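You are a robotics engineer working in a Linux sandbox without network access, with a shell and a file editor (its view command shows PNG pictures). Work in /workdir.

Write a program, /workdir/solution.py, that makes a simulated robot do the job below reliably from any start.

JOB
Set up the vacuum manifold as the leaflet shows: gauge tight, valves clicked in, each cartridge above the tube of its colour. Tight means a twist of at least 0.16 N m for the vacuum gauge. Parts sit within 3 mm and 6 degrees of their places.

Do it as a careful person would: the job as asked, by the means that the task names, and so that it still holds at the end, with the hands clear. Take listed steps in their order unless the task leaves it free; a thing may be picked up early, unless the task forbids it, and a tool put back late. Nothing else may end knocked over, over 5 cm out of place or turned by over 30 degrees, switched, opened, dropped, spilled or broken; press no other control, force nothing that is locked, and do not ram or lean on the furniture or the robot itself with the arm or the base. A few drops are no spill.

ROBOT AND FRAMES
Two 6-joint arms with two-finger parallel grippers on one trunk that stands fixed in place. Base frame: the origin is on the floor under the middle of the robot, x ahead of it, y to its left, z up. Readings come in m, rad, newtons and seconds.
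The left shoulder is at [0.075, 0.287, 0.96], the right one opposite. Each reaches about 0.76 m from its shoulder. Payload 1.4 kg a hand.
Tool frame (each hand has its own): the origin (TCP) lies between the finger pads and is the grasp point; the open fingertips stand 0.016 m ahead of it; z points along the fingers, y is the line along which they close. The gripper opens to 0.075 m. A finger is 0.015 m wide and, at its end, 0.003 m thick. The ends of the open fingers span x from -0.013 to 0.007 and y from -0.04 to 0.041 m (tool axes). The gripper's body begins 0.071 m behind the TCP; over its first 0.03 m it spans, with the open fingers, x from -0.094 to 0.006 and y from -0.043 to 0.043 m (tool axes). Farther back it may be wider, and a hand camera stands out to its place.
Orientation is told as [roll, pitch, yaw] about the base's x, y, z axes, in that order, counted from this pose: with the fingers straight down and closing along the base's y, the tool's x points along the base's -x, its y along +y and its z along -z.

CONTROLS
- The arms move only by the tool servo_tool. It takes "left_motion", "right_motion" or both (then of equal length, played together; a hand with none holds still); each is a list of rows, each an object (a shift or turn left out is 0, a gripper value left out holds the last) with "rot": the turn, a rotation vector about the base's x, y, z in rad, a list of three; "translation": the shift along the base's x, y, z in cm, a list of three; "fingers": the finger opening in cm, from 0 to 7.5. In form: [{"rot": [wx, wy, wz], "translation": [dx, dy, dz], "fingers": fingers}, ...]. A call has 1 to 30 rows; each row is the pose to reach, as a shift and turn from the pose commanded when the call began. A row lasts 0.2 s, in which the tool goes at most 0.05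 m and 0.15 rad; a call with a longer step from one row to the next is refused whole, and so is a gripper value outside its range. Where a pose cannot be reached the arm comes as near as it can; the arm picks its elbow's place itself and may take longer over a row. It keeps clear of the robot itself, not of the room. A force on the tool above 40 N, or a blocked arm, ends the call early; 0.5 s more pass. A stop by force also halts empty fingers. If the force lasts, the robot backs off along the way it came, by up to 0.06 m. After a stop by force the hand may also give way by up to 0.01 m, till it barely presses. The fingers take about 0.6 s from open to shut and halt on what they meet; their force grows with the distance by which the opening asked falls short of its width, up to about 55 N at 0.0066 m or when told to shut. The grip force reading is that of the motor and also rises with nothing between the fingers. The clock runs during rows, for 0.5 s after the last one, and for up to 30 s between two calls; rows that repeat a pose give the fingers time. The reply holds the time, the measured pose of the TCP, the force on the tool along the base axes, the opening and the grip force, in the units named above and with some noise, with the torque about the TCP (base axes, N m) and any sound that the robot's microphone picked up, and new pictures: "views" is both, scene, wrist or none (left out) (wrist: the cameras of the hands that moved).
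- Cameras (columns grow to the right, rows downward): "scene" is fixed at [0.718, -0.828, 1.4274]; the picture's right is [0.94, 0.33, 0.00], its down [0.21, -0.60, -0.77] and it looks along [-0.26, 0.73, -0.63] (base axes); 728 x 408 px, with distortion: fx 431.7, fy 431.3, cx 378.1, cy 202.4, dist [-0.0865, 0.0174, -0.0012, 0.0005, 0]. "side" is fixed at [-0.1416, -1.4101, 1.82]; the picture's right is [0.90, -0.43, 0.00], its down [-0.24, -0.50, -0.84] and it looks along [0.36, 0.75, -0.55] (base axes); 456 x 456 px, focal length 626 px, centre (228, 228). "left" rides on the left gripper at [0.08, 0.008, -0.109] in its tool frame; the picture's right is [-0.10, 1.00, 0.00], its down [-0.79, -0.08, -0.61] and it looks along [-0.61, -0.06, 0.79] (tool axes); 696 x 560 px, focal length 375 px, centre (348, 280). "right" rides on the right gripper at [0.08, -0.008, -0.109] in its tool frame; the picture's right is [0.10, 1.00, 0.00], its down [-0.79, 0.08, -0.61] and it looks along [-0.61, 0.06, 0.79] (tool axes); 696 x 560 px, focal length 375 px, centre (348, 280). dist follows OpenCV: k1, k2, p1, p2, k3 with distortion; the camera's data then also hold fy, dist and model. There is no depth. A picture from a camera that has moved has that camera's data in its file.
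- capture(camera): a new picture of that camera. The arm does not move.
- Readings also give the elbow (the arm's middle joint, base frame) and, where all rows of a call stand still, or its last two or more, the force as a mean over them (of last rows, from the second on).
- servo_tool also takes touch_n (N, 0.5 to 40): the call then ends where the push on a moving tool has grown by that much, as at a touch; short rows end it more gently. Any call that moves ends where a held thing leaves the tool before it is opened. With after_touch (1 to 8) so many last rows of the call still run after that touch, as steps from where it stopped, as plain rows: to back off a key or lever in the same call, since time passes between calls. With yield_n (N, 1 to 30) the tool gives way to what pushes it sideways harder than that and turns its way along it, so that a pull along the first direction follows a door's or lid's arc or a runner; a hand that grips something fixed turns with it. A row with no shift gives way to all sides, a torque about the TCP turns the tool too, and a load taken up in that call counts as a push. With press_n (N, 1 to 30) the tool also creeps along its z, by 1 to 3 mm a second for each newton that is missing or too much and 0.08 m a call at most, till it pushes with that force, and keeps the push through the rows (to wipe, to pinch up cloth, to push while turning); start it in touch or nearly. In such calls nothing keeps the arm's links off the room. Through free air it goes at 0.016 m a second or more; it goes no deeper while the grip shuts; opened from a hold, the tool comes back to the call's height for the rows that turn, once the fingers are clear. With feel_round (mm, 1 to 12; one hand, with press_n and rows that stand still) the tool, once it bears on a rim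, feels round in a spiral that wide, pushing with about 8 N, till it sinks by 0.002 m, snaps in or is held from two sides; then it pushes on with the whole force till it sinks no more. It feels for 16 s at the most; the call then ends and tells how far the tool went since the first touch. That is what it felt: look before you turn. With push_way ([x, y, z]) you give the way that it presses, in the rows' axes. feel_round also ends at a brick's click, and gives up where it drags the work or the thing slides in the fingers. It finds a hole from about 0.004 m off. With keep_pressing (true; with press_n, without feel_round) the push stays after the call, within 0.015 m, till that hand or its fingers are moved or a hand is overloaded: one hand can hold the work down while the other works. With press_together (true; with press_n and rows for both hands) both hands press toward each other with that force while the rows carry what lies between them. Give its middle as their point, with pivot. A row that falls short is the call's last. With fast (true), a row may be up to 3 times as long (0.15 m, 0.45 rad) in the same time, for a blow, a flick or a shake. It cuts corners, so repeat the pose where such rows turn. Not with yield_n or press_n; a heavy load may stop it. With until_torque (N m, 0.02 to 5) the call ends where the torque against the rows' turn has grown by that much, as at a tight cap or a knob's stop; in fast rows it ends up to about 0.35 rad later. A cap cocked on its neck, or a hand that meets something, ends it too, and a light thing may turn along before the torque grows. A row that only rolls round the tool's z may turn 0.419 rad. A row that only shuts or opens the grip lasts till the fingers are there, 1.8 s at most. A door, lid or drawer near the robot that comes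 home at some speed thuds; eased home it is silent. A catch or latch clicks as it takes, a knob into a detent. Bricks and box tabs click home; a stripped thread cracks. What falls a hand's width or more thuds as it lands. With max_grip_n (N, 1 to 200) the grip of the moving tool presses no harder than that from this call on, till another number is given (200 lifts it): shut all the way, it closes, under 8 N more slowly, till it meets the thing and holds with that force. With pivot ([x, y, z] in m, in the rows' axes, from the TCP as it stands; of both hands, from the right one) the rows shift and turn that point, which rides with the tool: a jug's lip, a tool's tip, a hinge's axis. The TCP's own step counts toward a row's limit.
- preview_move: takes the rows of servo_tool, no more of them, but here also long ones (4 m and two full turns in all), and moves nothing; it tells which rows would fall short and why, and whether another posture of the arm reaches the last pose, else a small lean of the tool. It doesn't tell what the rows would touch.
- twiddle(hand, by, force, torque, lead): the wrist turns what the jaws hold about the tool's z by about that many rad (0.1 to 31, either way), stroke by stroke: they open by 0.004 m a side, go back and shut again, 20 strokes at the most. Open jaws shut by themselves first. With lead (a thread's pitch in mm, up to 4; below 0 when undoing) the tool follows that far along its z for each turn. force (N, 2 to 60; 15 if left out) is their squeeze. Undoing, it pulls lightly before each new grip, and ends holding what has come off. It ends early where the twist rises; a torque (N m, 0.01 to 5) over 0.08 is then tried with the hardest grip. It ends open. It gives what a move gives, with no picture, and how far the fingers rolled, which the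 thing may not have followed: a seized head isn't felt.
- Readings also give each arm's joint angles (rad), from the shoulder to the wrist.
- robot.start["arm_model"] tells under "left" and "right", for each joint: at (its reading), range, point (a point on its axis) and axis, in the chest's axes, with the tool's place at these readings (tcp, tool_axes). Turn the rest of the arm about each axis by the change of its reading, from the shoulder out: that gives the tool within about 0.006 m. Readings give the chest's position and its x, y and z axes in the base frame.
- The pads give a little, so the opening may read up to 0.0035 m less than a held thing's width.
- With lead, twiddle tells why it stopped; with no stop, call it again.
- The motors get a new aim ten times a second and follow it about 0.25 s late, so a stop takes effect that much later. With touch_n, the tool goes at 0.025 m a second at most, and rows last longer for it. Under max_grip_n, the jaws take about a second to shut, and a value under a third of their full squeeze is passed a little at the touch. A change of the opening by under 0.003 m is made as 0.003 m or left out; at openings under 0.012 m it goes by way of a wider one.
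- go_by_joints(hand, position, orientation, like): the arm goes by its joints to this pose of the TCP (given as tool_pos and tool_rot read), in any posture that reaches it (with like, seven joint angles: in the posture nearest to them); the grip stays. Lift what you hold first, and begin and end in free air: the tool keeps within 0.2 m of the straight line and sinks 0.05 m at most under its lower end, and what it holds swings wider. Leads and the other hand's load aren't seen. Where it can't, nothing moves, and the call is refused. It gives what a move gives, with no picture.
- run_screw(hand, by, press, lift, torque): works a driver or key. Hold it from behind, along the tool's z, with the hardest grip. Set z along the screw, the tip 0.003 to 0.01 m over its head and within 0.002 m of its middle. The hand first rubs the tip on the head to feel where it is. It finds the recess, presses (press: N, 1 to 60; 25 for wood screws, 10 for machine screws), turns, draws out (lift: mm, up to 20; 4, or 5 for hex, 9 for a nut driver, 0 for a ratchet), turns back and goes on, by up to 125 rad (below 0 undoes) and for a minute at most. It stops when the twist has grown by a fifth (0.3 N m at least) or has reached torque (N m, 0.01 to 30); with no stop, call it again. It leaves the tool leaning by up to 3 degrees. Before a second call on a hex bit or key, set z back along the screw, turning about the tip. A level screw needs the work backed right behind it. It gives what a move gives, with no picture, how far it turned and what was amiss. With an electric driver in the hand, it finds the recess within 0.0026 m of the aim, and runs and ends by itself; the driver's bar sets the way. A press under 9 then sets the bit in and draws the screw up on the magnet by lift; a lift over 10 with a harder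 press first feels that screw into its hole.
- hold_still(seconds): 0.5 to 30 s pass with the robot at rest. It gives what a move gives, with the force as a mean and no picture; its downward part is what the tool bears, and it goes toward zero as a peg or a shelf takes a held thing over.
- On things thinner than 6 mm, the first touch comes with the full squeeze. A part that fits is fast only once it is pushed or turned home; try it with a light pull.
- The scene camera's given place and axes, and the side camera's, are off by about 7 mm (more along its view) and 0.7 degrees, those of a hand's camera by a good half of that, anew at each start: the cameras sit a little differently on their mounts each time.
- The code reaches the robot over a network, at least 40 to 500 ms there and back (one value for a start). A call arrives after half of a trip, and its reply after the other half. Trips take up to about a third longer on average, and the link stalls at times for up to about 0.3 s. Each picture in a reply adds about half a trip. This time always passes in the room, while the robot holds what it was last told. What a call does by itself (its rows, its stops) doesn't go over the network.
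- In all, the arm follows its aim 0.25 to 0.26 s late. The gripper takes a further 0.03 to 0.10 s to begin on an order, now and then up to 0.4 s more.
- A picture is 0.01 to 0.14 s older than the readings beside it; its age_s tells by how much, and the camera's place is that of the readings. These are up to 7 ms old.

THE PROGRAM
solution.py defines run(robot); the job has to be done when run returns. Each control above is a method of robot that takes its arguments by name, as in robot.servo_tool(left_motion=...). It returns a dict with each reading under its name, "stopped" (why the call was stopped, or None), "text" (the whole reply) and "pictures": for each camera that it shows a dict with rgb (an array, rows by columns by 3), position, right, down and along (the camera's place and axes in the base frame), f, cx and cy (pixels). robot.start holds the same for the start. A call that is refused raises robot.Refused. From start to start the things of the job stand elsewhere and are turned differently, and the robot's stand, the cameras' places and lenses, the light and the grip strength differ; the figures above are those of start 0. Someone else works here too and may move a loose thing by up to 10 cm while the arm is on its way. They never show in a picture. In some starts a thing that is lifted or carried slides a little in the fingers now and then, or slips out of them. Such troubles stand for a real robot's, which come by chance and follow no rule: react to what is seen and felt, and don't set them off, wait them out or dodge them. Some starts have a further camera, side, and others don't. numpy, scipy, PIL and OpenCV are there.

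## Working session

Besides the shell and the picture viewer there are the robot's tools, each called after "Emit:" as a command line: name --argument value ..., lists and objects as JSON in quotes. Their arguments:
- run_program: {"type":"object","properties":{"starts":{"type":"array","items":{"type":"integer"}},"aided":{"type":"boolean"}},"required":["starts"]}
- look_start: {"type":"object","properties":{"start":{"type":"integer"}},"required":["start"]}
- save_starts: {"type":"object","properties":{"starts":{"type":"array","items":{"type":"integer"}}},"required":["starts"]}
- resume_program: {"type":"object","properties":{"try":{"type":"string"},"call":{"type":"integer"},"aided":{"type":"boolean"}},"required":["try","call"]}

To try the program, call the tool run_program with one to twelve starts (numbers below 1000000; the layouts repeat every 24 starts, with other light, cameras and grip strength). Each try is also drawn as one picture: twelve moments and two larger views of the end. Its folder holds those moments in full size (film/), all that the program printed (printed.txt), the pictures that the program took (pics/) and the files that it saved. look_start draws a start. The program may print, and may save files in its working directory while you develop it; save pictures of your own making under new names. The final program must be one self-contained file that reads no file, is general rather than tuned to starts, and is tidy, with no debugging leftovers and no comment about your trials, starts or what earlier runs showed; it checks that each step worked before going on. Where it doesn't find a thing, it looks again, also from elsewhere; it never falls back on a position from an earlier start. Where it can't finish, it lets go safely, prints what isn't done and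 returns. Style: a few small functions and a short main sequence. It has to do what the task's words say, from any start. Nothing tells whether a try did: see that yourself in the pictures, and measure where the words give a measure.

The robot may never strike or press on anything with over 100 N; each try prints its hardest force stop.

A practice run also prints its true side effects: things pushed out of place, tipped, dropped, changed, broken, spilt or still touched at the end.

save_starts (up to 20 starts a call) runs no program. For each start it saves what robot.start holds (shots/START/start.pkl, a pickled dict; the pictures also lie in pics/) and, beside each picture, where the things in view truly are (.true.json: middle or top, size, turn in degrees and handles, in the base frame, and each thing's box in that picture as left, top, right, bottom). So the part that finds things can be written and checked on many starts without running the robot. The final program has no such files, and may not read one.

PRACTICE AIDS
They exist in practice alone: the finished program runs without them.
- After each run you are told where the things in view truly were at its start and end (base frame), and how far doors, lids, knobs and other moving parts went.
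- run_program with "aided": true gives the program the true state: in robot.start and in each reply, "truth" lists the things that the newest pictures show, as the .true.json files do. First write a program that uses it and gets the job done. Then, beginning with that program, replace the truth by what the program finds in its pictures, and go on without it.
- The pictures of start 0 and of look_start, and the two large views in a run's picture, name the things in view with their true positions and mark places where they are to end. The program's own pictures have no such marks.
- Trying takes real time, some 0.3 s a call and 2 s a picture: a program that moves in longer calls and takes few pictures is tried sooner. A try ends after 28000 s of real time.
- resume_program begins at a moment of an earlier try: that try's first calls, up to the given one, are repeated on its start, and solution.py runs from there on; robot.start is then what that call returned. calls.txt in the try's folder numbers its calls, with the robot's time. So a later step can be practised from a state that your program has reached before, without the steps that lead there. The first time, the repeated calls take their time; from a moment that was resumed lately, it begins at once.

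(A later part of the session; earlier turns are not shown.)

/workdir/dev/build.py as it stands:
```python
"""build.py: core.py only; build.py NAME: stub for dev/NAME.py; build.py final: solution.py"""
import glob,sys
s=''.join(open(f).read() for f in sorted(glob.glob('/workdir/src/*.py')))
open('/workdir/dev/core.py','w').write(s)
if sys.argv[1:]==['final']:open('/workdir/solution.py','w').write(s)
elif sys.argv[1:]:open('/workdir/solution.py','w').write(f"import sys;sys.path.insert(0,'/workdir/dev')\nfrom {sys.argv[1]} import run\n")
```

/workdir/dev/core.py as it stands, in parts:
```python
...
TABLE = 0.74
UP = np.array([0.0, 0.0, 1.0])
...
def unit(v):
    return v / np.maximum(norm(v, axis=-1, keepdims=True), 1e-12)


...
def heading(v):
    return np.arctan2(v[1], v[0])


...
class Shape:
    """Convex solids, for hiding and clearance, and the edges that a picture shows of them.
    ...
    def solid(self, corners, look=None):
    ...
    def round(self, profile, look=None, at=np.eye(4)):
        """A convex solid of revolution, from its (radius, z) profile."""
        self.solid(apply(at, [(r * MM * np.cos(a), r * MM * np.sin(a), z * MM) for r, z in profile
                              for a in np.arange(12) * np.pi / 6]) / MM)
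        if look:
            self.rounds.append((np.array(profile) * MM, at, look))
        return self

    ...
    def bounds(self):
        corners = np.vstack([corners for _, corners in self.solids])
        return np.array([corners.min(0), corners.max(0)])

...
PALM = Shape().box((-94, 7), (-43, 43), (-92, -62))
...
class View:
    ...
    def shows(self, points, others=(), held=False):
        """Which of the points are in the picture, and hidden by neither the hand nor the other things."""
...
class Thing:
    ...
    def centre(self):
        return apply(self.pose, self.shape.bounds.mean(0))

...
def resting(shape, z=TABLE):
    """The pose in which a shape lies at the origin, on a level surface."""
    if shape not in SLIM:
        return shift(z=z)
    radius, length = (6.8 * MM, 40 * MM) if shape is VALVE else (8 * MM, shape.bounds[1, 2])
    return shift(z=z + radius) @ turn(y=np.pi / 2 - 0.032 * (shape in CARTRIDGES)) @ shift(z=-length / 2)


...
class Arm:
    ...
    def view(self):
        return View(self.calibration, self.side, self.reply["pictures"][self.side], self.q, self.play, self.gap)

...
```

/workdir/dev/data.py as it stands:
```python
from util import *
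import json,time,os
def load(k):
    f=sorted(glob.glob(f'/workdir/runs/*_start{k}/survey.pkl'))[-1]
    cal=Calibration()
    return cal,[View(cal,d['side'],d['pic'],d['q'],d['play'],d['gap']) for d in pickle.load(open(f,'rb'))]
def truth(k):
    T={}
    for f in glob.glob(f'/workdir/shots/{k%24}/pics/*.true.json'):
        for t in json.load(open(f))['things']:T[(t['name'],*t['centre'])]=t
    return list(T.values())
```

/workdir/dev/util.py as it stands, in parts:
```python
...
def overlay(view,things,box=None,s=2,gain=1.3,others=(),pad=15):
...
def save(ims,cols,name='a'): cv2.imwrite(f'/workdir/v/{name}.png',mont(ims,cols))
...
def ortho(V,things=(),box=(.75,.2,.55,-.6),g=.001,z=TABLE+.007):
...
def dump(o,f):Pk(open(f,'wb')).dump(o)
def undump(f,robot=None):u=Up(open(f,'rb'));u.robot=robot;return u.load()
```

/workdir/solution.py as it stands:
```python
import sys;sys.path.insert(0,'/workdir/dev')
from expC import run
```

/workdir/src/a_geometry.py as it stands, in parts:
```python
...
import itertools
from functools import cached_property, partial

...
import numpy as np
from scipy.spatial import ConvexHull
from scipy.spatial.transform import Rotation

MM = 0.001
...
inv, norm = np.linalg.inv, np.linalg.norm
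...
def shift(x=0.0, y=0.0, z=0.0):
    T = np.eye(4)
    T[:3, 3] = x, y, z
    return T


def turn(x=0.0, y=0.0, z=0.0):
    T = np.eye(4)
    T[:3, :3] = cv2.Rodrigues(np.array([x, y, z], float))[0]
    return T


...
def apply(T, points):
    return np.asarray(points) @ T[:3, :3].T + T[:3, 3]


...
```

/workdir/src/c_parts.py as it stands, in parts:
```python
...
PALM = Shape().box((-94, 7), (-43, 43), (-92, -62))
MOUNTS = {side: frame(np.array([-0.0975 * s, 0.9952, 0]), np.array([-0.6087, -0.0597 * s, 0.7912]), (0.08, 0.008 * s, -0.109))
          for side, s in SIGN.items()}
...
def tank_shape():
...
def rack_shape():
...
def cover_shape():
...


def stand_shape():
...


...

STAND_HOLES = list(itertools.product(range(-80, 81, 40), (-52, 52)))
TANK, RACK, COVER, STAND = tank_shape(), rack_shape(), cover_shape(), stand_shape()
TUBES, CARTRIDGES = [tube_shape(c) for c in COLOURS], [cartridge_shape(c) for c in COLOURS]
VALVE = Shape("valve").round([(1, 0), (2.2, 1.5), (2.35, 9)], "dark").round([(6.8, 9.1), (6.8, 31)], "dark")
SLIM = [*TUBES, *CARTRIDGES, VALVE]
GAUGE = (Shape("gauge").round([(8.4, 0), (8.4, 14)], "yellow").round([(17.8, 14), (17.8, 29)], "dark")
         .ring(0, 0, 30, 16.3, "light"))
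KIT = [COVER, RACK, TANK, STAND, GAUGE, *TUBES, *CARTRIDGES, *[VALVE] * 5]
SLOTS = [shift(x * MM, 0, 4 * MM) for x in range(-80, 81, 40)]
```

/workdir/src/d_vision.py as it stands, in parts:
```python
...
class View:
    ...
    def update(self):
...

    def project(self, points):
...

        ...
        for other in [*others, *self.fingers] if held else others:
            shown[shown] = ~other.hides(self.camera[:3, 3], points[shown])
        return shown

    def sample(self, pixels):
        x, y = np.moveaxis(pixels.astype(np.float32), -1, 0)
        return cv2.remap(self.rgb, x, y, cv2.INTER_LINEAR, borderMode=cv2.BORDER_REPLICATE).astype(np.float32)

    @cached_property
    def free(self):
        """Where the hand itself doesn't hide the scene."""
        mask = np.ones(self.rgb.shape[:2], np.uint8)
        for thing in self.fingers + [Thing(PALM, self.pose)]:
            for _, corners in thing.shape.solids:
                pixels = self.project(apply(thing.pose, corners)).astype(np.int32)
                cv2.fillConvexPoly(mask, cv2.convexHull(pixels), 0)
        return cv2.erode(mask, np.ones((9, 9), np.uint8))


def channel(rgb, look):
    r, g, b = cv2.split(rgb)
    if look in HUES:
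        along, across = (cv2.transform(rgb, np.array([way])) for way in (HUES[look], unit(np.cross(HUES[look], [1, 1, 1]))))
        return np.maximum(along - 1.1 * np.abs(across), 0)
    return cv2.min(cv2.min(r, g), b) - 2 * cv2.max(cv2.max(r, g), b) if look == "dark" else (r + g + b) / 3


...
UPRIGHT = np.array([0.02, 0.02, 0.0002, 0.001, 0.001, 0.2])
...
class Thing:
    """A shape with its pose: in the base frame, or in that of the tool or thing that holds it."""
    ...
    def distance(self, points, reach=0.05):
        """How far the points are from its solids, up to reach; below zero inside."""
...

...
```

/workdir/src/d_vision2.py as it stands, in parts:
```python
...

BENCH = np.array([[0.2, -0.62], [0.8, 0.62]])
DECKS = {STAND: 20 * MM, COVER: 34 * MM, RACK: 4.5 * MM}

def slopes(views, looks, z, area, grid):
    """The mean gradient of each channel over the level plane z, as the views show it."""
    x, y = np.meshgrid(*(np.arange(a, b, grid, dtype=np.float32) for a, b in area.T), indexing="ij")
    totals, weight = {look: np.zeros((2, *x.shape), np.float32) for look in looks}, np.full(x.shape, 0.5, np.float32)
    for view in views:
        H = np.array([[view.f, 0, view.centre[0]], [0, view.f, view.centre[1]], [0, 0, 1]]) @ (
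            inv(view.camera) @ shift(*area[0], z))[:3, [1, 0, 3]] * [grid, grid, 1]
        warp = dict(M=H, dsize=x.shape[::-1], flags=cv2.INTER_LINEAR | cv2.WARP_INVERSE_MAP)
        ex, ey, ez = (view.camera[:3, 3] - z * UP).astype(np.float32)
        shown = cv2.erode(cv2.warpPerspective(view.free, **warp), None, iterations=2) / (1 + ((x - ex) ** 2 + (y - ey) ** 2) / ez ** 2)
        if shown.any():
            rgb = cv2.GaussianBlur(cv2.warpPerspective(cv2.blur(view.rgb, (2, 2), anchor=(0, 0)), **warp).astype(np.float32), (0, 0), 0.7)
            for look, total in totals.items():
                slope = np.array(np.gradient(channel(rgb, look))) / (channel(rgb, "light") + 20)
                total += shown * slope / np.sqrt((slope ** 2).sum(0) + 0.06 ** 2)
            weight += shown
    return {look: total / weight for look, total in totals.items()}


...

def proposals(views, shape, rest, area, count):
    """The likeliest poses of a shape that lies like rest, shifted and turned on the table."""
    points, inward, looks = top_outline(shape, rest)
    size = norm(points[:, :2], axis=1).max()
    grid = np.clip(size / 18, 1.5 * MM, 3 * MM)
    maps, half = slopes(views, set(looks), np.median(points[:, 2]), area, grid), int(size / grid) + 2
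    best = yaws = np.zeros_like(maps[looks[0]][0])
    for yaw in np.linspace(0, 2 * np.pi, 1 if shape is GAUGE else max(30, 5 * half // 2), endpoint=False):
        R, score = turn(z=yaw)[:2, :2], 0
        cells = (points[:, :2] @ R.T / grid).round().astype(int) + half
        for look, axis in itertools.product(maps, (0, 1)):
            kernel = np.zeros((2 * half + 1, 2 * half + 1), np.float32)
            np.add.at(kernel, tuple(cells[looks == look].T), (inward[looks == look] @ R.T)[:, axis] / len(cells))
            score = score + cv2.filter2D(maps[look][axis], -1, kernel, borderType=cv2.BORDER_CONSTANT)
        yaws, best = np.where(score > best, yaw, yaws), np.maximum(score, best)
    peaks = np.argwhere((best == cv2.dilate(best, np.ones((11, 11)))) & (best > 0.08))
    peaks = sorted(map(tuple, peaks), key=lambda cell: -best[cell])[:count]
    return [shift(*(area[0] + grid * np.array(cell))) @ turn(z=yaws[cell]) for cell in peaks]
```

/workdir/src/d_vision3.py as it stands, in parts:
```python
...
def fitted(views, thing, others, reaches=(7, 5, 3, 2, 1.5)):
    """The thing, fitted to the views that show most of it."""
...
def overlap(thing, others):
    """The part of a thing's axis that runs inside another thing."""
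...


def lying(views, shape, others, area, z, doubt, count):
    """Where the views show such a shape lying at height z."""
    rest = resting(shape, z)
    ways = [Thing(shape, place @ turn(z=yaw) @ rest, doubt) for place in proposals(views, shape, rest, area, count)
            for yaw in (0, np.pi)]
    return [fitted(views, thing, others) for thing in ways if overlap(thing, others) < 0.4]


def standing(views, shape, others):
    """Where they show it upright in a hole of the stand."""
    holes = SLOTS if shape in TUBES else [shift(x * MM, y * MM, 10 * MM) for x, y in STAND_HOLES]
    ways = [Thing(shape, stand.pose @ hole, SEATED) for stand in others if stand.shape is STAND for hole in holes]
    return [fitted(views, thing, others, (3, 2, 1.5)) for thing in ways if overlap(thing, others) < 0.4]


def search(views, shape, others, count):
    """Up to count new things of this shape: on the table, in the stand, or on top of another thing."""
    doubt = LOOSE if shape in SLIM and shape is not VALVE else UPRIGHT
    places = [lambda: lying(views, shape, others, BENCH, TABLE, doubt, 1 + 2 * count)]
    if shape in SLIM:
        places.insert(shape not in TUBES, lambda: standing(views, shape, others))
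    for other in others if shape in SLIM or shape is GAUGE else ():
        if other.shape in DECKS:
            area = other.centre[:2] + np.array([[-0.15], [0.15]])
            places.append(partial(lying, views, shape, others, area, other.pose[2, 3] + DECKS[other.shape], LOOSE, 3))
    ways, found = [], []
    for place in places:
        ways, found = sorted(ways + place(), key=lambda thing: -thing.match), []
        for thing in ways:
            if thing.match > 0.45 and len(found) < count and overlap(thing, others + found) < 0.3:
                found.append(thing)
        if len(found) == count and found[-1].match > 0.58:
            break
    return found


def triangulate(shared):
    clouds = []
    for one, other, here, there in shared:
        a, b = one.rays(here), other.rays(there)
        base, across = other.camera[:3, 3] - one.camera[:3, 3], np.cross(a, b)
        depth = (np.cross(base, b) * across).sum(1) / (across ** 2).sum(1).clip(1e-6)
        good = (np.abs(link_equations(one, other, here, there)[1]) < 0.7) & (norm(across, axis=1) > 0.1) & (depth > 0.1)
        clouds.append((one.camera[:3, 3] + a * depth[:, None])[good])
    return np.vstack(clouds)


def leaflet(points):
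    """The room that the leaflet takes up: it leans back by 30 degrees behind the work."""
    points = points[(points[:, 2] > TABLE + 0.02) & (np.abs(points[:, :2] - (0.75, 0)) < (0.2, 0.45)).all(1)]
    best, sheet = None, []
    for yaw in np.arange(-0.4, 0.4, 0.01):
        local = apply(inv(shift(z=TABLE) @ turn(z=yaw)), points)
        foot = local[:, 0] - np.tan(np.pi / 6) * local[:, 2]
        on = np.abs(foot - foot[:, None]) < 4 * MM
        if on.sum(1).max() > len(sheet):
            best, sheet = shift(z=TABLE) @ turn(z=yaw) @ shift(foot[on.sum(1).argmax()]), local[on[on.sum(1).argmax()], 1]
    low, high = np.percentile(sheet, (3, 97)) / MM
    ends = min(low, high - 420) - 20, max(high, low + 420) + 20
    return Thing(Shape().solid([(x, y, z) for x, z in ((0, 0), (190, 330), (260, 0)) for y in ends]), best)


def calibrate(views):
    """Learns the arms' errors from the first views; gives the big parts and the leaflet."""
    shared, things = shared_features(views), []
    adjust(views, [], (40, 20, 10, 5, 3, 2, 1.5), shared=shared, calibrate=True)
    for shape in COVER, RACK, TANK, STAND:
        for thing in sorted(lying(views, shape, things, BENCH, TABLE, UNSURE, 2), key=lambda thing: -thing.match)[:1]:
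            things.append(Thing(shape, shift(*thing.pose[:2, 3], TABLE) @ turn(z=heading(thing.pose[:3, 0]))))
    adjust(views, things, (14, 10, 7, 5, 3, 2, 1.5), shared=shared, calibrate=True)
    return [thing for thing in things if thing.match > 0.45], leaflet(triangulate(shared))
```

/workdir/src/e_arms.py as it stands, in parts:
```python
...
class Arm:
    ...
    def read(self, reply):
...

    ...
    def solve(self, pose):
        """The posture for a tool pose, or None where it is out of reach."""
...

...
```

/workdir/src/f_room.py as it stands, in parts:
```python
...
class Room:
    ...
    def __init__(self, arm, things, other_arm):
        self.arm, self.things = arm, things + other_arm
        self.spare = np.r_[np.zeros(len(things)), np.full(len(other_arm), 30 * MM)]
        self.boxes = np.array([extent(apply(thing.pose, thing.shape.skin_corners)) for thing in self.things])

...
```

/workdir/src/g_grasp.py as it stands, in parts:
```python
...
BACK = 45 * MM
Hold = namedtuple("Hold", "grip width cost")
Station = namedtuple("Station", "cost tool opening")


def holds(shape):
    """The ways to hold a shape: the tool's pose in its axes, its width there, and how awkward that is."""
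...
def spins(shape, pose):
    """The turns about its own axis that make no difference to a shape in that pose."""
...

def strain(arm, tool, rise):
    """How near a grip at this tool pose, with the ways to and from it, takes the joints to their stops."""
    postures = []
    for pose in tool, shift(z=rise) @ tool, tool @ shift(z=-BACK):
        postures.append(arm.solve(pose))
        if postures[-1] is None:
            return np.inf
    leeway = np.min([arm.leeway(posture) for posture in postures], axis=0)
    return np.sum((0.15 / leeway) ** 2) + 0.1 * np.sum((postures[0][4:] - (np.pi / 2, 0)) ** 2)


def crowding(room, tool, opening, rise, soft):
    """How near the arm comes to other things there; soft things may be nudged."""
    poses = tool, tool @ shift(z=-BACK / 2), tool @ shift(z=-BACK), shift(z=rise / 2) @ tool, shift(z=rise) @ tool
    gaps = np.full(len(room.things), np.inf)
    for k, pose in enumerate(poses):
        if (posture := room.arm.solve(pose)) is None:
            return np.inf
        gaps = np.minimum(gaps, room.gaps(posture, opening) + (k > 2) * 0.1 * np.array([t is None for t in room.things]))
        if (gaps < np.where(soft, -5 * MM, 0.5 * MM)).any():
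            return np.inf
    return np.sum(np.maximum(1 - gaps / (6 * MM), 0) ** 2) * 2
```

```bash
cd /workdir; python3 - <<'E'
p='/workdir/src/g_grasp.py';s=open(p).read()
s=s[:s.index("def strain(")]+'''def strain(arm, tool, rise):
    """How near a grip at this tool pose, with the ways to and from it, takes the joints to their stops."""
    postures = []
    for pose in tool, shift(z=rise) @ tool, tool @ shift(z=-BACK):
        postures.append(arm.solve(pose) if tool[2, 2] < 0.3 else None)
        if postures[-1] is None:
            return np.inf
    leeway = np.min([arm.leeway(posture) for posture in postures], axis=0)
    return np.sum((0.15 / leeway) ** 2) + 0.1 * np.sum((postures[0][4:] - (np.pi / 2, 0)) ** 2)


def crowding(room, tool, opening, rise):
    """How near the arm comes to other things there; small loose parts may be nudged."""
    least = np.array([-4 * MM if thing.shape in SLIM and thing.pose[2, 2] < 0.9 else 0.5 * MM for thing in room.things])
    gaps = np.inf
    for pose in tool, tool @ shift(z=-BACK / 2), tool @ shift(z=-BACK), shift(z=rise / 2) @ tool, shift(z=rise) @ tool:
        posture = room.arm.solve(pose)
        if posture is None or ((gaps := np.minimum(gaps, room.gaps(posture, opening))) < least).any():
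            return np.inf
    return 2 * np.sum(np.maximum(1 - gaps / (6 * MM), 0) ** 2)


def reachable(arm, shape, pose, hold, rise):
    tools = [spun @ hold.grip for spun in spins(shape, pose)]
    return sorted((way for tool in tools if (way := Station(strain(arm, tool, rise), tool, 0)).cost < np.inf), key=COST)


def roomiest(room, ways, hold, rise, limit):
    best = Station(limit, None, 0)
    for way, spare in itertools.product(ways, (14 * MM, 7 * MM)):
        if way.cost < best.cost:
            best = min(best, Station(way.cost + crowding(room, way.tool, hold.width + spare, rise), way.tool, hold.width + spare), key=COST)
    return best


def rise_from(things, shape, pose):
    """How far a part has to go up from a pose to be free of what it stands in."""
    tops = [thing.pose[2, 3] + thing.shape.bounds[1, 2] for thing in things if thing.shape in (TANK, COVER, STAND, VALVE)
            and thing.pose[2, 2] > 0.9 and (np.abs(apply(inv(thing.pose), pose[:3, 3])[:2]) < thing.shape.bounds[1, :2]).all()]
    return max(25 * MM, max(tops, default=0) + 15 * MM - pose[2, 3])


def best_plan(rooms, shape, start, goal, limit=30):
    """The arm, the hold and the two stations that bring a part from start to goal most easily, or None."""
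    options, best = [], None
    for room, hold in itertools.product(rooms, holds(shape)):
        rises = [rise_from([t for t in room.things if t.pose is not start], shape, pose) for pose in (start, goal)]
        if (picks := reachable(room.arm, shape, start, hold, rises[0])) and (puts := reachable(room.arm, shape, goal, hold, rises[1])):
            options.append((hold.cost + picks[0].cost + puts[0].cost, room, hold, picks, puts, rises))
    for least, room, hold, picks, puts, rises in sorted(options, key=COST):
        if least < limit:
            pick = roomiest(room, picks, hold, rises[0], limit - hold.cost - puts[0].cost)
            put = roomiest(room, puts, hold, rises[1], limit - hold.cost - pick.cost) if pick.opening else pick
            if put.opening:
                limit = hold.cost + pick.cost + put.cost
                best = Plan(limit, room.arm, hold, pick, put, *rises)
    return best
'''
s=s.replace('Station = namedtuple("Station", "cost tool opening")','Station = namedtuple("Station", "cost tool opening")\nPlan = namedtuple("Plan", "cost arm hold pick put lift drop")\nCOST = itemgetter(0)')
open(p,'w').write(s)
p='/workdir/src/a_geometry.py';s=open(p).read()
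s=s.replace("from functools import cached_property, partial","from collections import namedtuple\nfrom functools import cached_property, partial\nfrom operator import itemgetter")
s=s.replace("from scipy.spatial import ConvexHull\n","from scipy.sparse.csgraph import dijkstra\nfrom scipy.spatial import ConvexHull\nfrom scipy.spatial.distance import cdist\n")
open(p,'w').write(s)
p='/workdir/src/c_parts.py';s=open(p).read()
s=s.replace("MOUNTS = {",'''LINKS = {6: Shape().box((-97, 9), (-46, 46), (-95, -60)).round([(34, -198), (34, -92)], at=shift(-44 * MM))
         .box((62, 101), (-33, 33), (-140, -97)).box((0, 70), (-15, 15), (-128, -97)),
         3: Shape().box((-58, 58), (-40, 40), (-112, 36)), 2: Shape().box((-40, 245), (-42, 42), (-10, 95))}
MOUNTS = {''')
open(p,'w').write(s)
p='/workdir/src/f_room.py';s=open(p).read()
s=s.replace("thing.shape.skin_corners","list(itertools.product(*thing.shape.bounds.T))")
open(p,'w').write(s)
p='/workdir/src/a_geometry.py';s=open(p).read()
s=s.replace('''def turn(x=0.0, y=0.0, z=0.0):''','''def turn(x=0.0, y=0.0, z=0.0):''')
open(p,'w').write(s)
E
sleep 420; cat /tmp/o1 /tmp/o2
```

```text
0 20 88 79 73 92 60 85 87 73 59 61 85 90 86 71 86 88 80 75 62 54 maxerr 138.2 dz 0.9 leaf [ 0.64 -0.01] [-0.3   0.27] 28+35 s
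1 20 85 82 68 92 73 65 87 61 54 52 85 83 76 75 71 80 79 76 74 52 maxerr 1.7 dz 0.4 leaf [ 0.63 -0.13] [-0.13  0.44] 34+43 s
2 20 80 80 66 90 56 75 85 79 53 66 84 87 81 78 82 84 82 80 76 70 maxerr 45.8 dz 0.3 leaf [ 0.62 -0.01] [-0.21  0.29] 30+39 s
3 20 87 83 71 88 63 76 84 72 58 66 83 87 77 82 84 89 87 84 83 46 maxerr 2.1 dz 0.7 leaf [ 0.7  -0.06] [-0.26  0.31] 29+34 s
4 20 84 82 70 92 60 82 89 76 63 65 80 87 70 78 81 90 83 80 75 70 maxerr 1.1 dz 0.9 leaf [0.7  0.08] [-0.22  0.28] 33+28 s
5 20 80 81 68 92 61 86 84 68 45 62 82 87 74 75 76 84 82 81 78 70 maxerr 1.4 dz 0.6 leaf [0.57 0.15] [-0.26  0.53] 31+32 s
6 20 88 82 73 93 76 83 84 77 66 64 84 92 79 89 85 91 90 84 80 59 maxerr 9.2 dz 0.6 leaf [0.69 0.01] [-0.22  0.28] 31+33 s
7 20 83 75 71 92 83 85 89 77 55 68 85 73 64 79 81 87 84 83 76 71 maxerr 1.1 dz 0.6 leaf [0.75 0.13] [-0.27  0.39] 29+27 s
8 20 86 82 72 92 65 77 92 72 63 67 82 88 78 81 82 96 86 85 79 71 maxerr 0.9 dz 0.7 leaf [ 0.65 -0.04] [-0.02  0.61] 28+18 s
9 20 88 83 69 93 71 68 69 64 64 64 80 84 81 77 76 86 67 62 53 50 maxerr 79.6 dz 0.7 leaf [0.62 0.13] [-0.47  0.08] 20+23 s
10 20 84 79 69 90 82 85 91 80 63 71 84 92 78 78 85 97 96 94 85 83 maxerr 2.3 dz 0.8 leaf [ 0.66 -0.13] [-0.03  0.47] 21+27 s
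12 20 87 83 72 94 76 81 89 78 67 67 84 93 80 78 76 93 85 84 83 76 maxerr 1.3 dz 0.7 leaf [0.63 0.19] [-0.29  0.19] 28+31 s
13 20 85 82 68 94 80 81 77 73 55 68 83 86 81 85 84 95 91 88 86 55 maxerr 97.9 dz 0.7 leaf [ 0.63 -0.06] [-0.15  0.35] 31+40 s
14 20 89 84 73 89 80 82 93 75 71 69 82 86 78 68 79 93 89 88 88 52 maxerr 1.6 dz 0.4 leaf [ 0.69 -0.12] [-0.22  0.34] 32+32 s
15 20 91 81 71 91 74 74 70 69 58 58 82 86 74 83 80 89 87 78 78 74 maxerr 1.7 dz 0.9 leaf [ 0.6  -0.13] [-0.03  0.48] 31+28 s
16 20 86 83 71 94 71 81 83 69 60 61 87 86 83 82 82 93 85 82 81 80 maxerr 1.0 dz 0.6 leaf [0.64 0.01] [-0.27  0.29] 31+33 s
17 20 86 78 72 94 71 81 67 75 54 53 79 86 80 83 71 81 79 69 67 50 maxerr 76.8 dz 1.3 leaf [ 0.66 -0.08] [-0.05  0.46] 35+42 s
18 20 87 80 66 88 64 62 83 65 59 57 86 89 79 71 66 90 89 83 72 54 maxerr 36.9 dz -0.1 leaf [ 0.64 -0.05] [-0.21  0.29] 30+36 s
19 20 86 84 75 93 78 78 91 65 70 68 56 87 79 85 85 93 87 86 60 59 maxerr 93.8 dz 0.6 leaf [ 0.67 -0.11] [-0.24  0.36] 31+35 s
20 20 84 81 71 95 61 77 88 73 62 73 85 92 73 86 80 91 89 88 85 80 maxerr 30.2 dz 0.5 leaf [0.67 0.01] [-0.4   0.11] 24+19 s
21 20 86 81 74 89 68 70 82 68 57 73 81 78 75 80 78 89 81 77 75 74 maxerr 1.6 dz 0.7 leaf [ 0.72 -0.13] [-0.19  0.43] 19+21 s
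22 20 88 82 77 93 70 80 94 72 62 63 84 83 83 75 79 92 90 85 75 65 maxerr 267.8 dz 1.0 leaf [0.73 0.1 ] [-0.33  0.28] 19+30 s
```

```bash
cd /workdir/dev; cat > t.py <<'E'
from data import *
save([cv2.imread(f'/workdir/v/o{k}.png')[:,170:] for k in (0,2,9,13,17,19,20,22,18,5,6,3)],4)
E
python3 t.py
```

```text
(no output)
```

View /workdir/v/a.png

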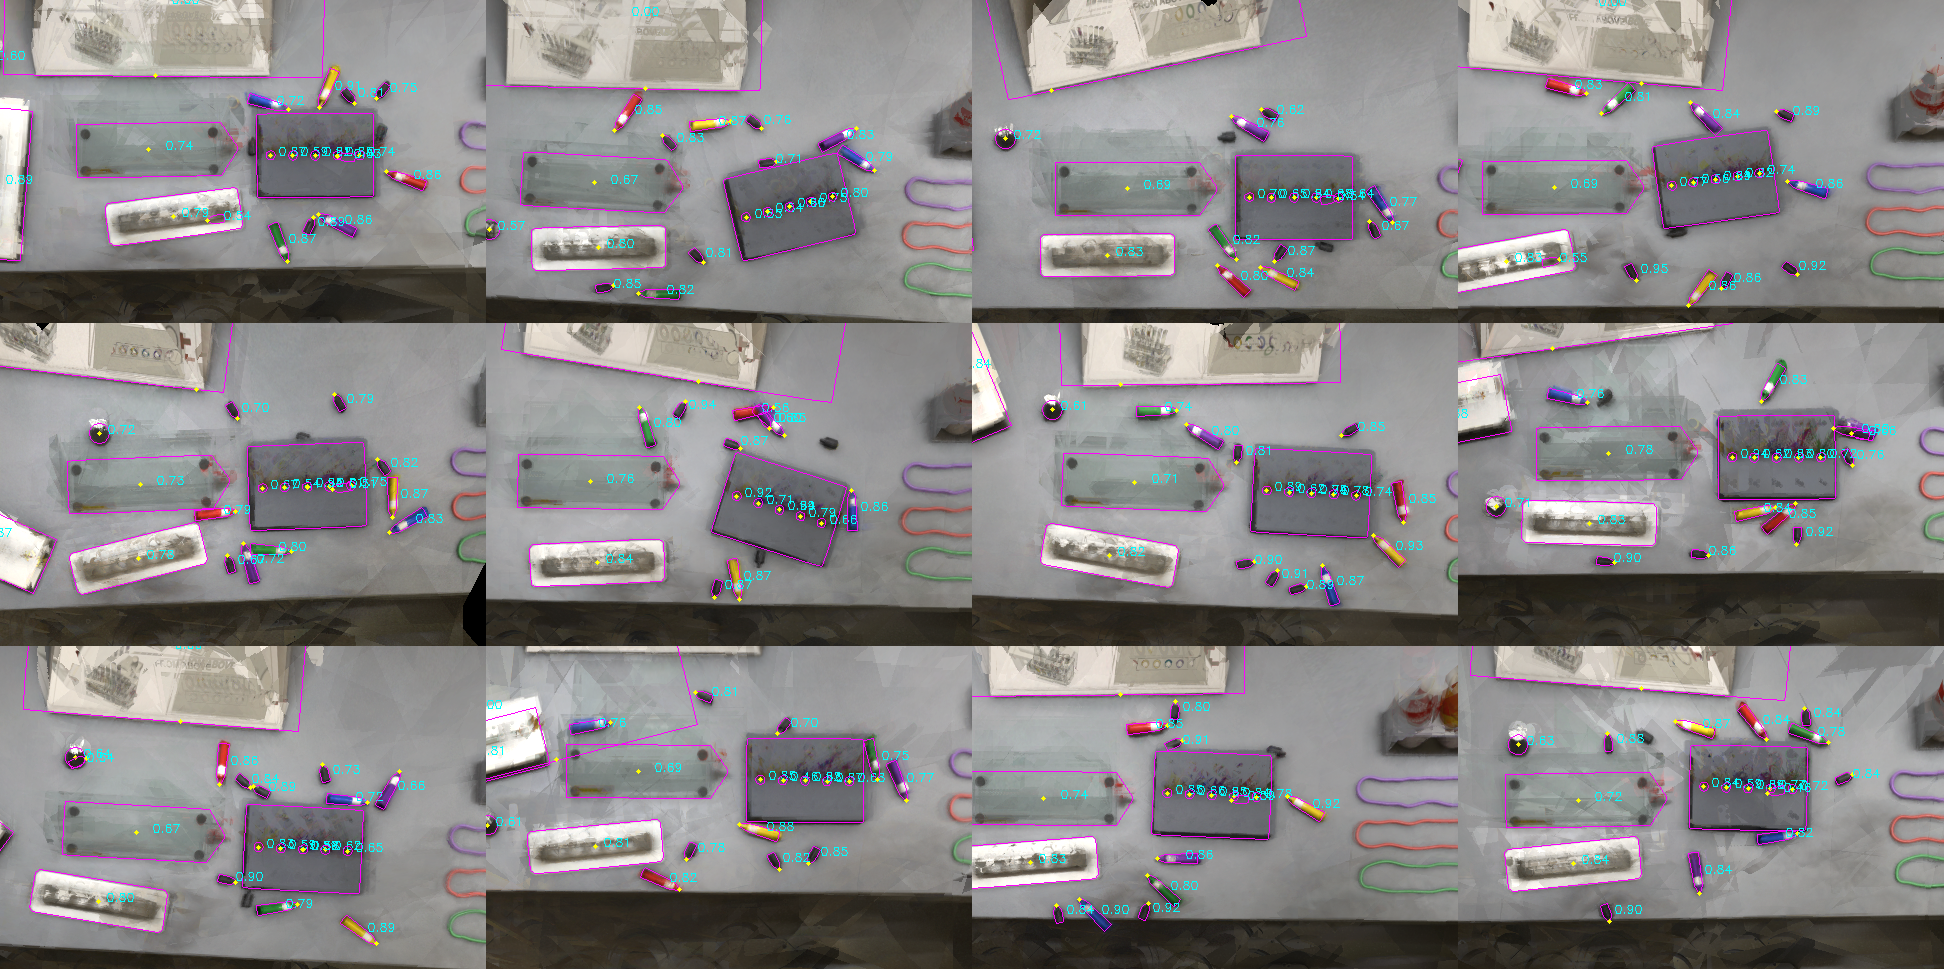

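```bash
cd /workdir; python3 - <<'E'
p='/workdir/src/d_vision.py';s=open(p).read()
a=s.index("    @cached_property\n    def free");b=s.index("def channel(")
s=s[:a]+'''    def beside(self, things, above=0.0):
        """The mask of where the things' solids that rise above a height are not."""
        mask = np.ones(self.rgb.shape[:2], np.uint8)
        for thing in things:
            for corners in (apply(thing.pose, corners) for _, corners in thing.shape.solids if not thing.shape.clear):
                if corners[:, 2].max() > above and apply(inv(self.camera), corners)[:, 2].max() > 0:
                    cv2.fillConvexPoly(mask, cv2.convexHull(self.project(corners).astype(np.int32)), 0)
        return mask

    @cached_property
    def free(self):
        """Where the hand itself doesn't hide the scene."""
        return cv2.erode(self.beside(self.fingers + [Thing(PALM, self.pose)]), np.ones((9, 9), np.uint8))


'''+s[b:]
open(p,'w').write(s)
p='/workdir/src/d_vision2.py';s=open(p).read()
s=s.replace("def slopes(views, looks, z, area, grid):","def slopes(views, looks, z, area, grid, others):")
s=s.replace('''        shown = cv2.erode(cv2.warpPerspective(view.free, **warp), None, iterations=2) / (1 + ((x - ex) ** 2 + (y - ey) ** 2) / ez ** 2)
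''','''        shown = cv2.erode(cv2.warpPerspective(view.free & view.beside(others, z), **warp), None)
        shown = shown / (1 + ((x - ex) ** 2 + (y - ey) ** 2) / ez ** 2)
''')
s=s.replace("def proposals(views, shape, rest, area, count):","def proposals(views, shape, rest, area, others):")
s=s.replace("area, grid), int","area, grid, others), int")
s=s.replace("key=lambda cell: -best[cell])[:count]","key=lambda cell: -best[cell])")
s=s.replace("np.ones((11, 11))","np.ones((9, 9))")
s=s.replace("return [shift(*(area[0] + grid * np.array(cell))) @ turn(z=yaws[cell]) for cell in peaks]","return (shift(*(area[0] + grid * np.array(cell))) @ turn(z=yaws[cell]) for cell in peaks)")
open(p,'w').write(s)
p='/workdir/src/d_vision3.py';s=open(p).read()
a=s.index("    ways = [Thing(shape, place @ turn(z=yaw) @ rest, doubt)");b=s.index("def standing")
s=s[:a]+'''    ways = (Thing(shape, place @ turn(z=yaw) @ rest, doubt) for place in proposals(views, shape, rest, area, others)
            for yaw in (0, np.pi))
    free = (thing for thing in ways if overlap(thing, others) < 0.4)
    return [fitted(views, thing, others) for thing in itertools.islice(free, 2 * count)]


'''+s[b:]
s=s.replace("def leaflet(points):","def leaflet(points, things):")
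s=s.replace("    best, sheet = None, []\n","    points = points[np.min([thing.distance(points) for thing in things], axis=0) > 0.02]\n    best, sheet = None, []\n")
s=s.replace("leaflet(triangulate(shared))","leaflet(triangulate(shared), things)")
open(p,'w').write(s)
E
python3 dev/build.py; cd dev; cat > stock2.py <<'E'
from data import *
cv2.setNumThreads(1)
for k in map(int,sys.argv[1:]):
    cal,B,L=undump(f'w{k}.pkl');_,V=load(k)
    for v in V:v.calibration=cal;v.update()
    B=B[:15];t0=time.time()
    c=lying(V,VALVE,B,BENCH,TABLE,UPRIGHT,11)
    print(k,' '.join('%d'%(100*max(a.match,b.match)) for a,b in zip(c[::2],c[1::2])),'%d s'%(time.time()-t0))
E
export OMP_NUM_THREADS=1; (python3 stock2.py 0 2 9 13 17 1 > /tmp/o1 2>&1 &) ; python3 stock2.py 19 20 22 18 6 3 14 >/tmp/o2 2>&1 ; cat /tmp/o1 /tmp/o2
```

```text
0 88 79 76 37 45 36 33 35 39 73 44 8 s
2 84 75 80 71 75 48 53 39 38 51 36 7 s
9 67 87 67 84 45 48 49 51 51 52 82 4 s
13 91 95 89 86 50 74 34 34 32 46 47 5 s
17 74 80 73 80 67 47 49 45 55 36 39 5 s
1 79 80 40 43 41 40 76 75 41 42 38 6 s
19 87 88 97 88 89 82 34 32 29 35 32 9 s
20 90 88 91 83 40 80 39 39 39 34 39 6 s
22 91 92 85 76 55 36 36 35 36 77 54 6 s
18 91 83 38 73 38 36 33 46 88 52 32 4 s
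6 81 91 90 85 87 51 56 49 49 65 38 5 s
3 87 82 89 88 42 88 36 41 33 51 32 6 s
14 87 94 89 41 88 40 33 31 32 51 71 6 s
23 20 85 81 72 93 66 79 81 67 59 67 86 88 86 79 72 89 88 88 86 55 maxerr 2.3 dz 0.6 leaf [0.68 0.08] [-0.31  0.32] 29+38 s
```

```bash
cd /workdir/dev; cat > t.py <<'E'
from data import *
ims=[]
for k in (0,1,18):
    cal,B,L=undump(f'w{k}.pkl');_,V=load(k)
    for v in V:v.calibration=cal;v.update()
    B=B[:15];r=resting(VALVE)
    P=[Thing(VALVE,T@r) for T in itertools.islice(proposals(V,VALVE,r,BENCH,B),30)]
    for i,t in enumerate(P):t.match=i
    im=ortho(V,P,box=(.8,.2,.62,-.62),g=.0015)
    m=slopes(V,['dark'],TABLE+.0068,BENCH,.0015,B)['dark'];m=norm(m,axis=0)[::-1,::-1]
    ims+=[im,cv2.cvtColor((m*300).clip(0,255).astype(np.uint8),cv2.COLOR_GRAY2BGR)]
save(ims,2)
E
OMP_NUM_THREADS=1 python3 t.py
```

```text
(no output)
```

View /workdir/v/a.png

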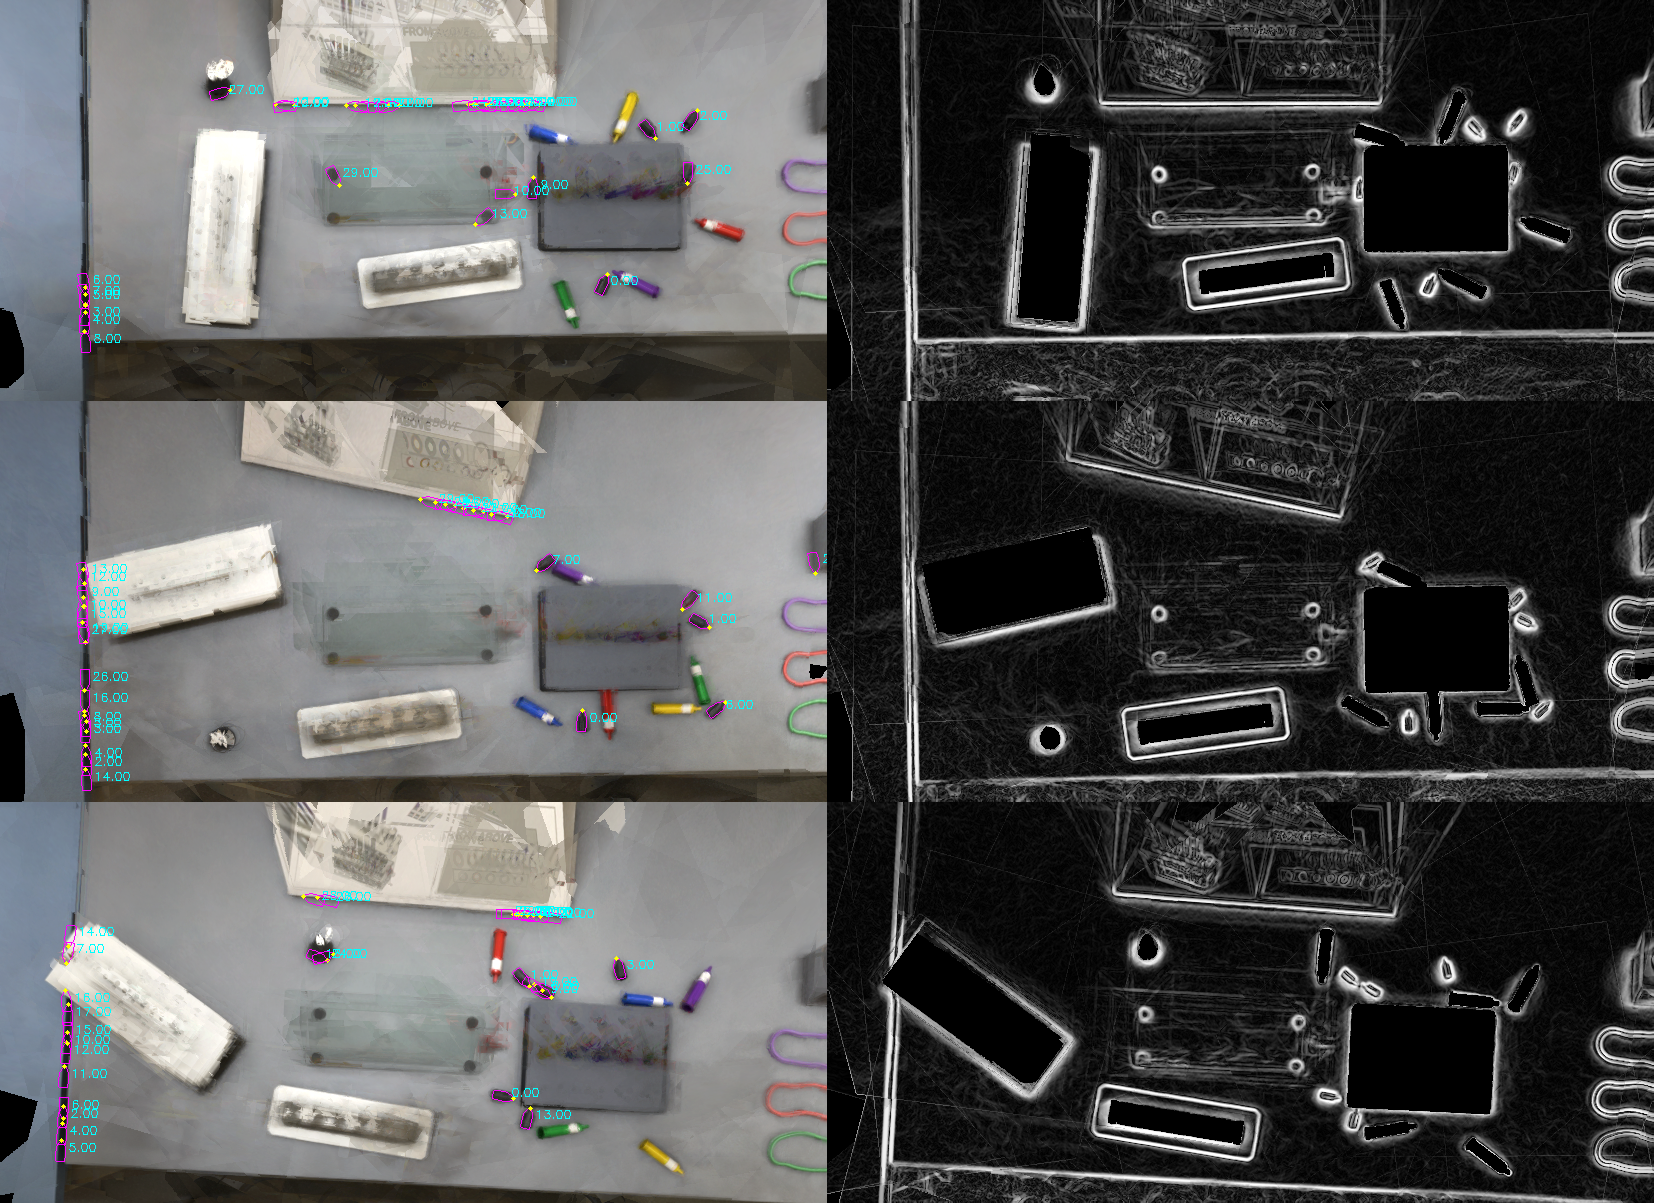

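```bash
cd /workdir; python3 - <<'E'
p='/workdir/src/c_parts.py';s=open(p).read()
s=s.replace("STAND_HOLES = list",'''def leaflet_shape():
    sheet = Shape("leaflet").solid([(x, y, z) for x, z in ((0, 0), (175, 300), (240, 0)) for y in (-211, 211)])
    face, foot, slope = np.array([-0.87, 0, 0.5]), np.array([0, 211, 3]) * MM, np.array([50, 0, 87]) * MM
    sheet.lines.append((foot, foot * (1, -1, 1), np.array([face, -UP]), "light"))
    for corner in foot, foot * (1, -1, 1):
        sheet.lines.append((corner, corner + slope, np.array([face, 0.3 * unit(corner) - face]), "light"))
    return sheet


STAND_HOLES = list''')
s=s.replace("TANK, RACK, COVER, STAND = tank_shape(), rack_shape(), cover_shape(), stand_shape()","TANK, RACK, COVER, STAND, LEAFLET = tank_shape(), rack_shape(), cover_shape(), stand_shape(), leaflet_shape()")
s=s.replace("KIT = [COVER, RACK, TANK, STAND, GAUGE","KIT = [COVER, RACK, TANK, STAND, LEAFLET, GAUGE")
open(p,'w').write(s)
p='/workdir/src/d_vision2.py';s=open(p).read()
s=s.replace('''        yaws, best =''','''        if shape in SLIM:
            onward = (1.6 * size / grid * R[:, 0]).round().astype(int)
            score = score - 0.4 * sum(np.roll(score, way * onward, (0, 1)).clip(0) for way in (1, -1))
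        yaws, best =''')
open(p,'w').write(s)
p='/workdir/src/d_vision3.py';s=open(p).read()
a=s.index("def triangulate");b=s.index("def calibrate")
s=s[:a]+s[b:]
s=s.replace("gives the big parts and the leaflet","gives the big parts")
s=s.replace(", leaflet(triangulate(shared), things)","")
s=s.replace("lying(views, shape, others, BENCH, TABLE, doubt, 1 + 2 * count)","lying(views, shape, others, BACKDROP if shape is LEAFLET else BENCH, TABLE, doubt, 1 + 2 * count)")
s=s.replace("if thing.match > 0.45 and len","if thing.match > (0.58 if shape is VALVE else 0.42) and len")
s=s.replace("found[-1].match > 0.58:","found[-1].match > 0.55:")
open(p,'w').write(s)
p='/workdir/src/d_vision2.py';s=open(p).read()
s=s.replace("BENCH = np.array([[0.2, -0.62], [0.8, 0.62]])","BENCH, BACKDROP = np.array([[0.2, -0.62], [0.8, 0.62]]), np.array([[0.55, -0.45], [0.84, 0.5]])")
open(p,'w').write(s)
E
python3 dev/build.py; cd dev; cat > stock2.py <<'E'
from data import *
cv2.setNumThreads(1)
for k in map(int,sys.argv[1:]):
    cal,B,L=undump(f'w{k}.pkl');_,V=load(k)
    for v in V:v.calibration=cal;v.update()
    B=B[:15];t0=time.time()
    c=lying(V,LEAFLET,B[:4],BACKDROP,TABLE,UPRIGHT,3);l=max(c,key=lambda t:t.match);B.insert(4,l)
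    f=search(V,VALVE,B,5);B+=f
    print(k,' '.join('%d'%(100*a.match) for a in c),l.pose[:2,3].round(2),'%d'%np.degrees(heading(l.pose[:3,0])),'|',' '.join('%d'%(100*a.match) for a in f),'%d s'%(time.time()-t0),flush=True)
    dump((cal,B),f'x{k}.pkl')
E
export OMP_NUM_THREADS=1; ls w*.pkl | wc -l; (python3 stock2.py $(seq 0 11) > /tmp/o1 2>&1 &) ; python3 stock2.py $(seq 12 23) >/tmp/o2 2>&1 ; sleep 8; cat /tmp/o1 /tmp/o2
```

```text
24
0 94 26 63 69 63 69 [ 0.65 -0.  ] 0 | 88 81 75 74 13 s
1 91 13 55 68 63 66 [0.67 0.05] -11 | 80 79 77 73 65 6 s
2 96 81 36 0 28 0 [0.63 0.03] -1 | 84 83 76 75 72 7 s
3 100 0 48 0 85 0 [ 0.71 -0.  ] -4 | 88 87 87 85 82 8 s
4 96 0 55 0 67 0 [0.7 0.1] 5 | 90 81 81 80 75 7 s
5 100 0 69 54 70 53 [ 0.77 -0.01] 0 | 85 81 80 76 68 10 s
6 100 0 29 9 41 0 [0.7  0.03] 0 | 91 89 88 85 80 9 s
7 99 7 37 4 26 9 [0.76 0.1 ] 10 | 85 83 79 78 69 7 s
8 100 0 100 0 80 0 [0.67 0.19] -2 | 96 93 85 79 73 7 s
9 95 71 71 65 71 62 [ 0.66 -0.04] 11 | 84 83 81 69 64 6 s
10 99 0 18 10 30 12 [0.71 0.08] -10 | 97 95 93 87 84 8 s
11 92 26 91 24 66 0 [ 0.68 -0.1 ] 5 | 95 90 85 84 76 8 s
12 97 47 59 72 59 73 [ 0.69 -0.01] 16 | 91 86 84 83 76 9 s
13 97 75 80 22 66 73 [0.65 0.05] -5 | 95 91 88 84 75 7 s
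14 99 0 43 37 66 0 [ 0.71 -0.03] -9 | 94 89 88 88 11 s
15 93 68 47 27 30 10 [0.65 0.09] -11 | 89 87 79 78 75 6 s
16 97 79 52 40 65 72 [0.64 0.04] 1 | 94 83 83 82 80 8 s
17 99 35 68 40 47 0 [0.69 0.12] -6 | 85 79 73 66 65 12 s
18 94 79 9 3 14 2 [ 0.65 -0.02] -4 | 91 83 73 13 s
19 100 20 59 34 77 0 [ 0.7 -0. ] -9 | 96 88 87 83 82 8 s
20 99 0 59 0 68 60 [ 0.67 -0.14] 1 | 91 91 88 83 80 7 s
21 99 0 76 0 73 2 [0.76 0.03] -9 | 89 81 78 74 72 8 s
22 93 0 83 0 64 0 [0.75 0.02] 7 | 92 91 86 77 76 9 s
23 94 0 48 8 66 0 [0.69 0.02] 6 | 89 88 88 86 78 8 s
```

```bash
cd /workdir/dev; cat > t.py <<'E'
from data import *
ims=[]
for k in (0,14,18):
    cal,B=undump(f'x{k}.pkl');_,V=load(k)
    for v in V:v.calibration=cal;v.update()
    c=lying(V,VALVE,B,BENCH,TABLE,UPRIGHT,12)
    print(k,[(int(100*t.match),*(t.centre[:2]*1000).astype(int).tolist()) for t in map(lambda p:max(p,key=lambda t:t.match),zip(c[::2],c[1::2]))])
    t=max(c,key=lambda t:t.match)
    pts=apply(t.pose,VALVE.skin)
    for v in sorted(V,key=lambda v:-v.shows(pts,B).mean()**2/norm(v.camera[:3,3]-t.centre))[:7]:ims.append(overlay(v,[t],s=200,others=B,gain=1.8))
save(ims,7)
E
OMP_NUM_THREADS=1 python3 t.py
```

```text
0 [(39, 313, 491), (41, 330, 491), (39, 351, 494), (34, 388, 495), (57, 544, -410), (54, 660, 294), (53, 505, -137), (34, 550, -585), (43, 550, -583), (34, 282, 491), (26, 338, 25), (25, 339, 20)]
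14 [(39, 288, 438), (38, 294, 440), (32, 315, 438), (36, 302, 439), (33, 345, 440), (31, 363, 440), (34, 333, 440), (73, 402, -279), (26, 295, -40), (66, 381, 309), (49, 484, -193), (50, 371, 318)]
18 [(37, 333, 525), (33, 349, 524), (89, 519, -195), (34, 313, 526), (34, 311, 527), (34, 278, 528), (42, 574, 516), (34, 291, 527), (29, 389, 525), (75, 326, -171), (87, 519, -195), (31, 448, 521)]
```

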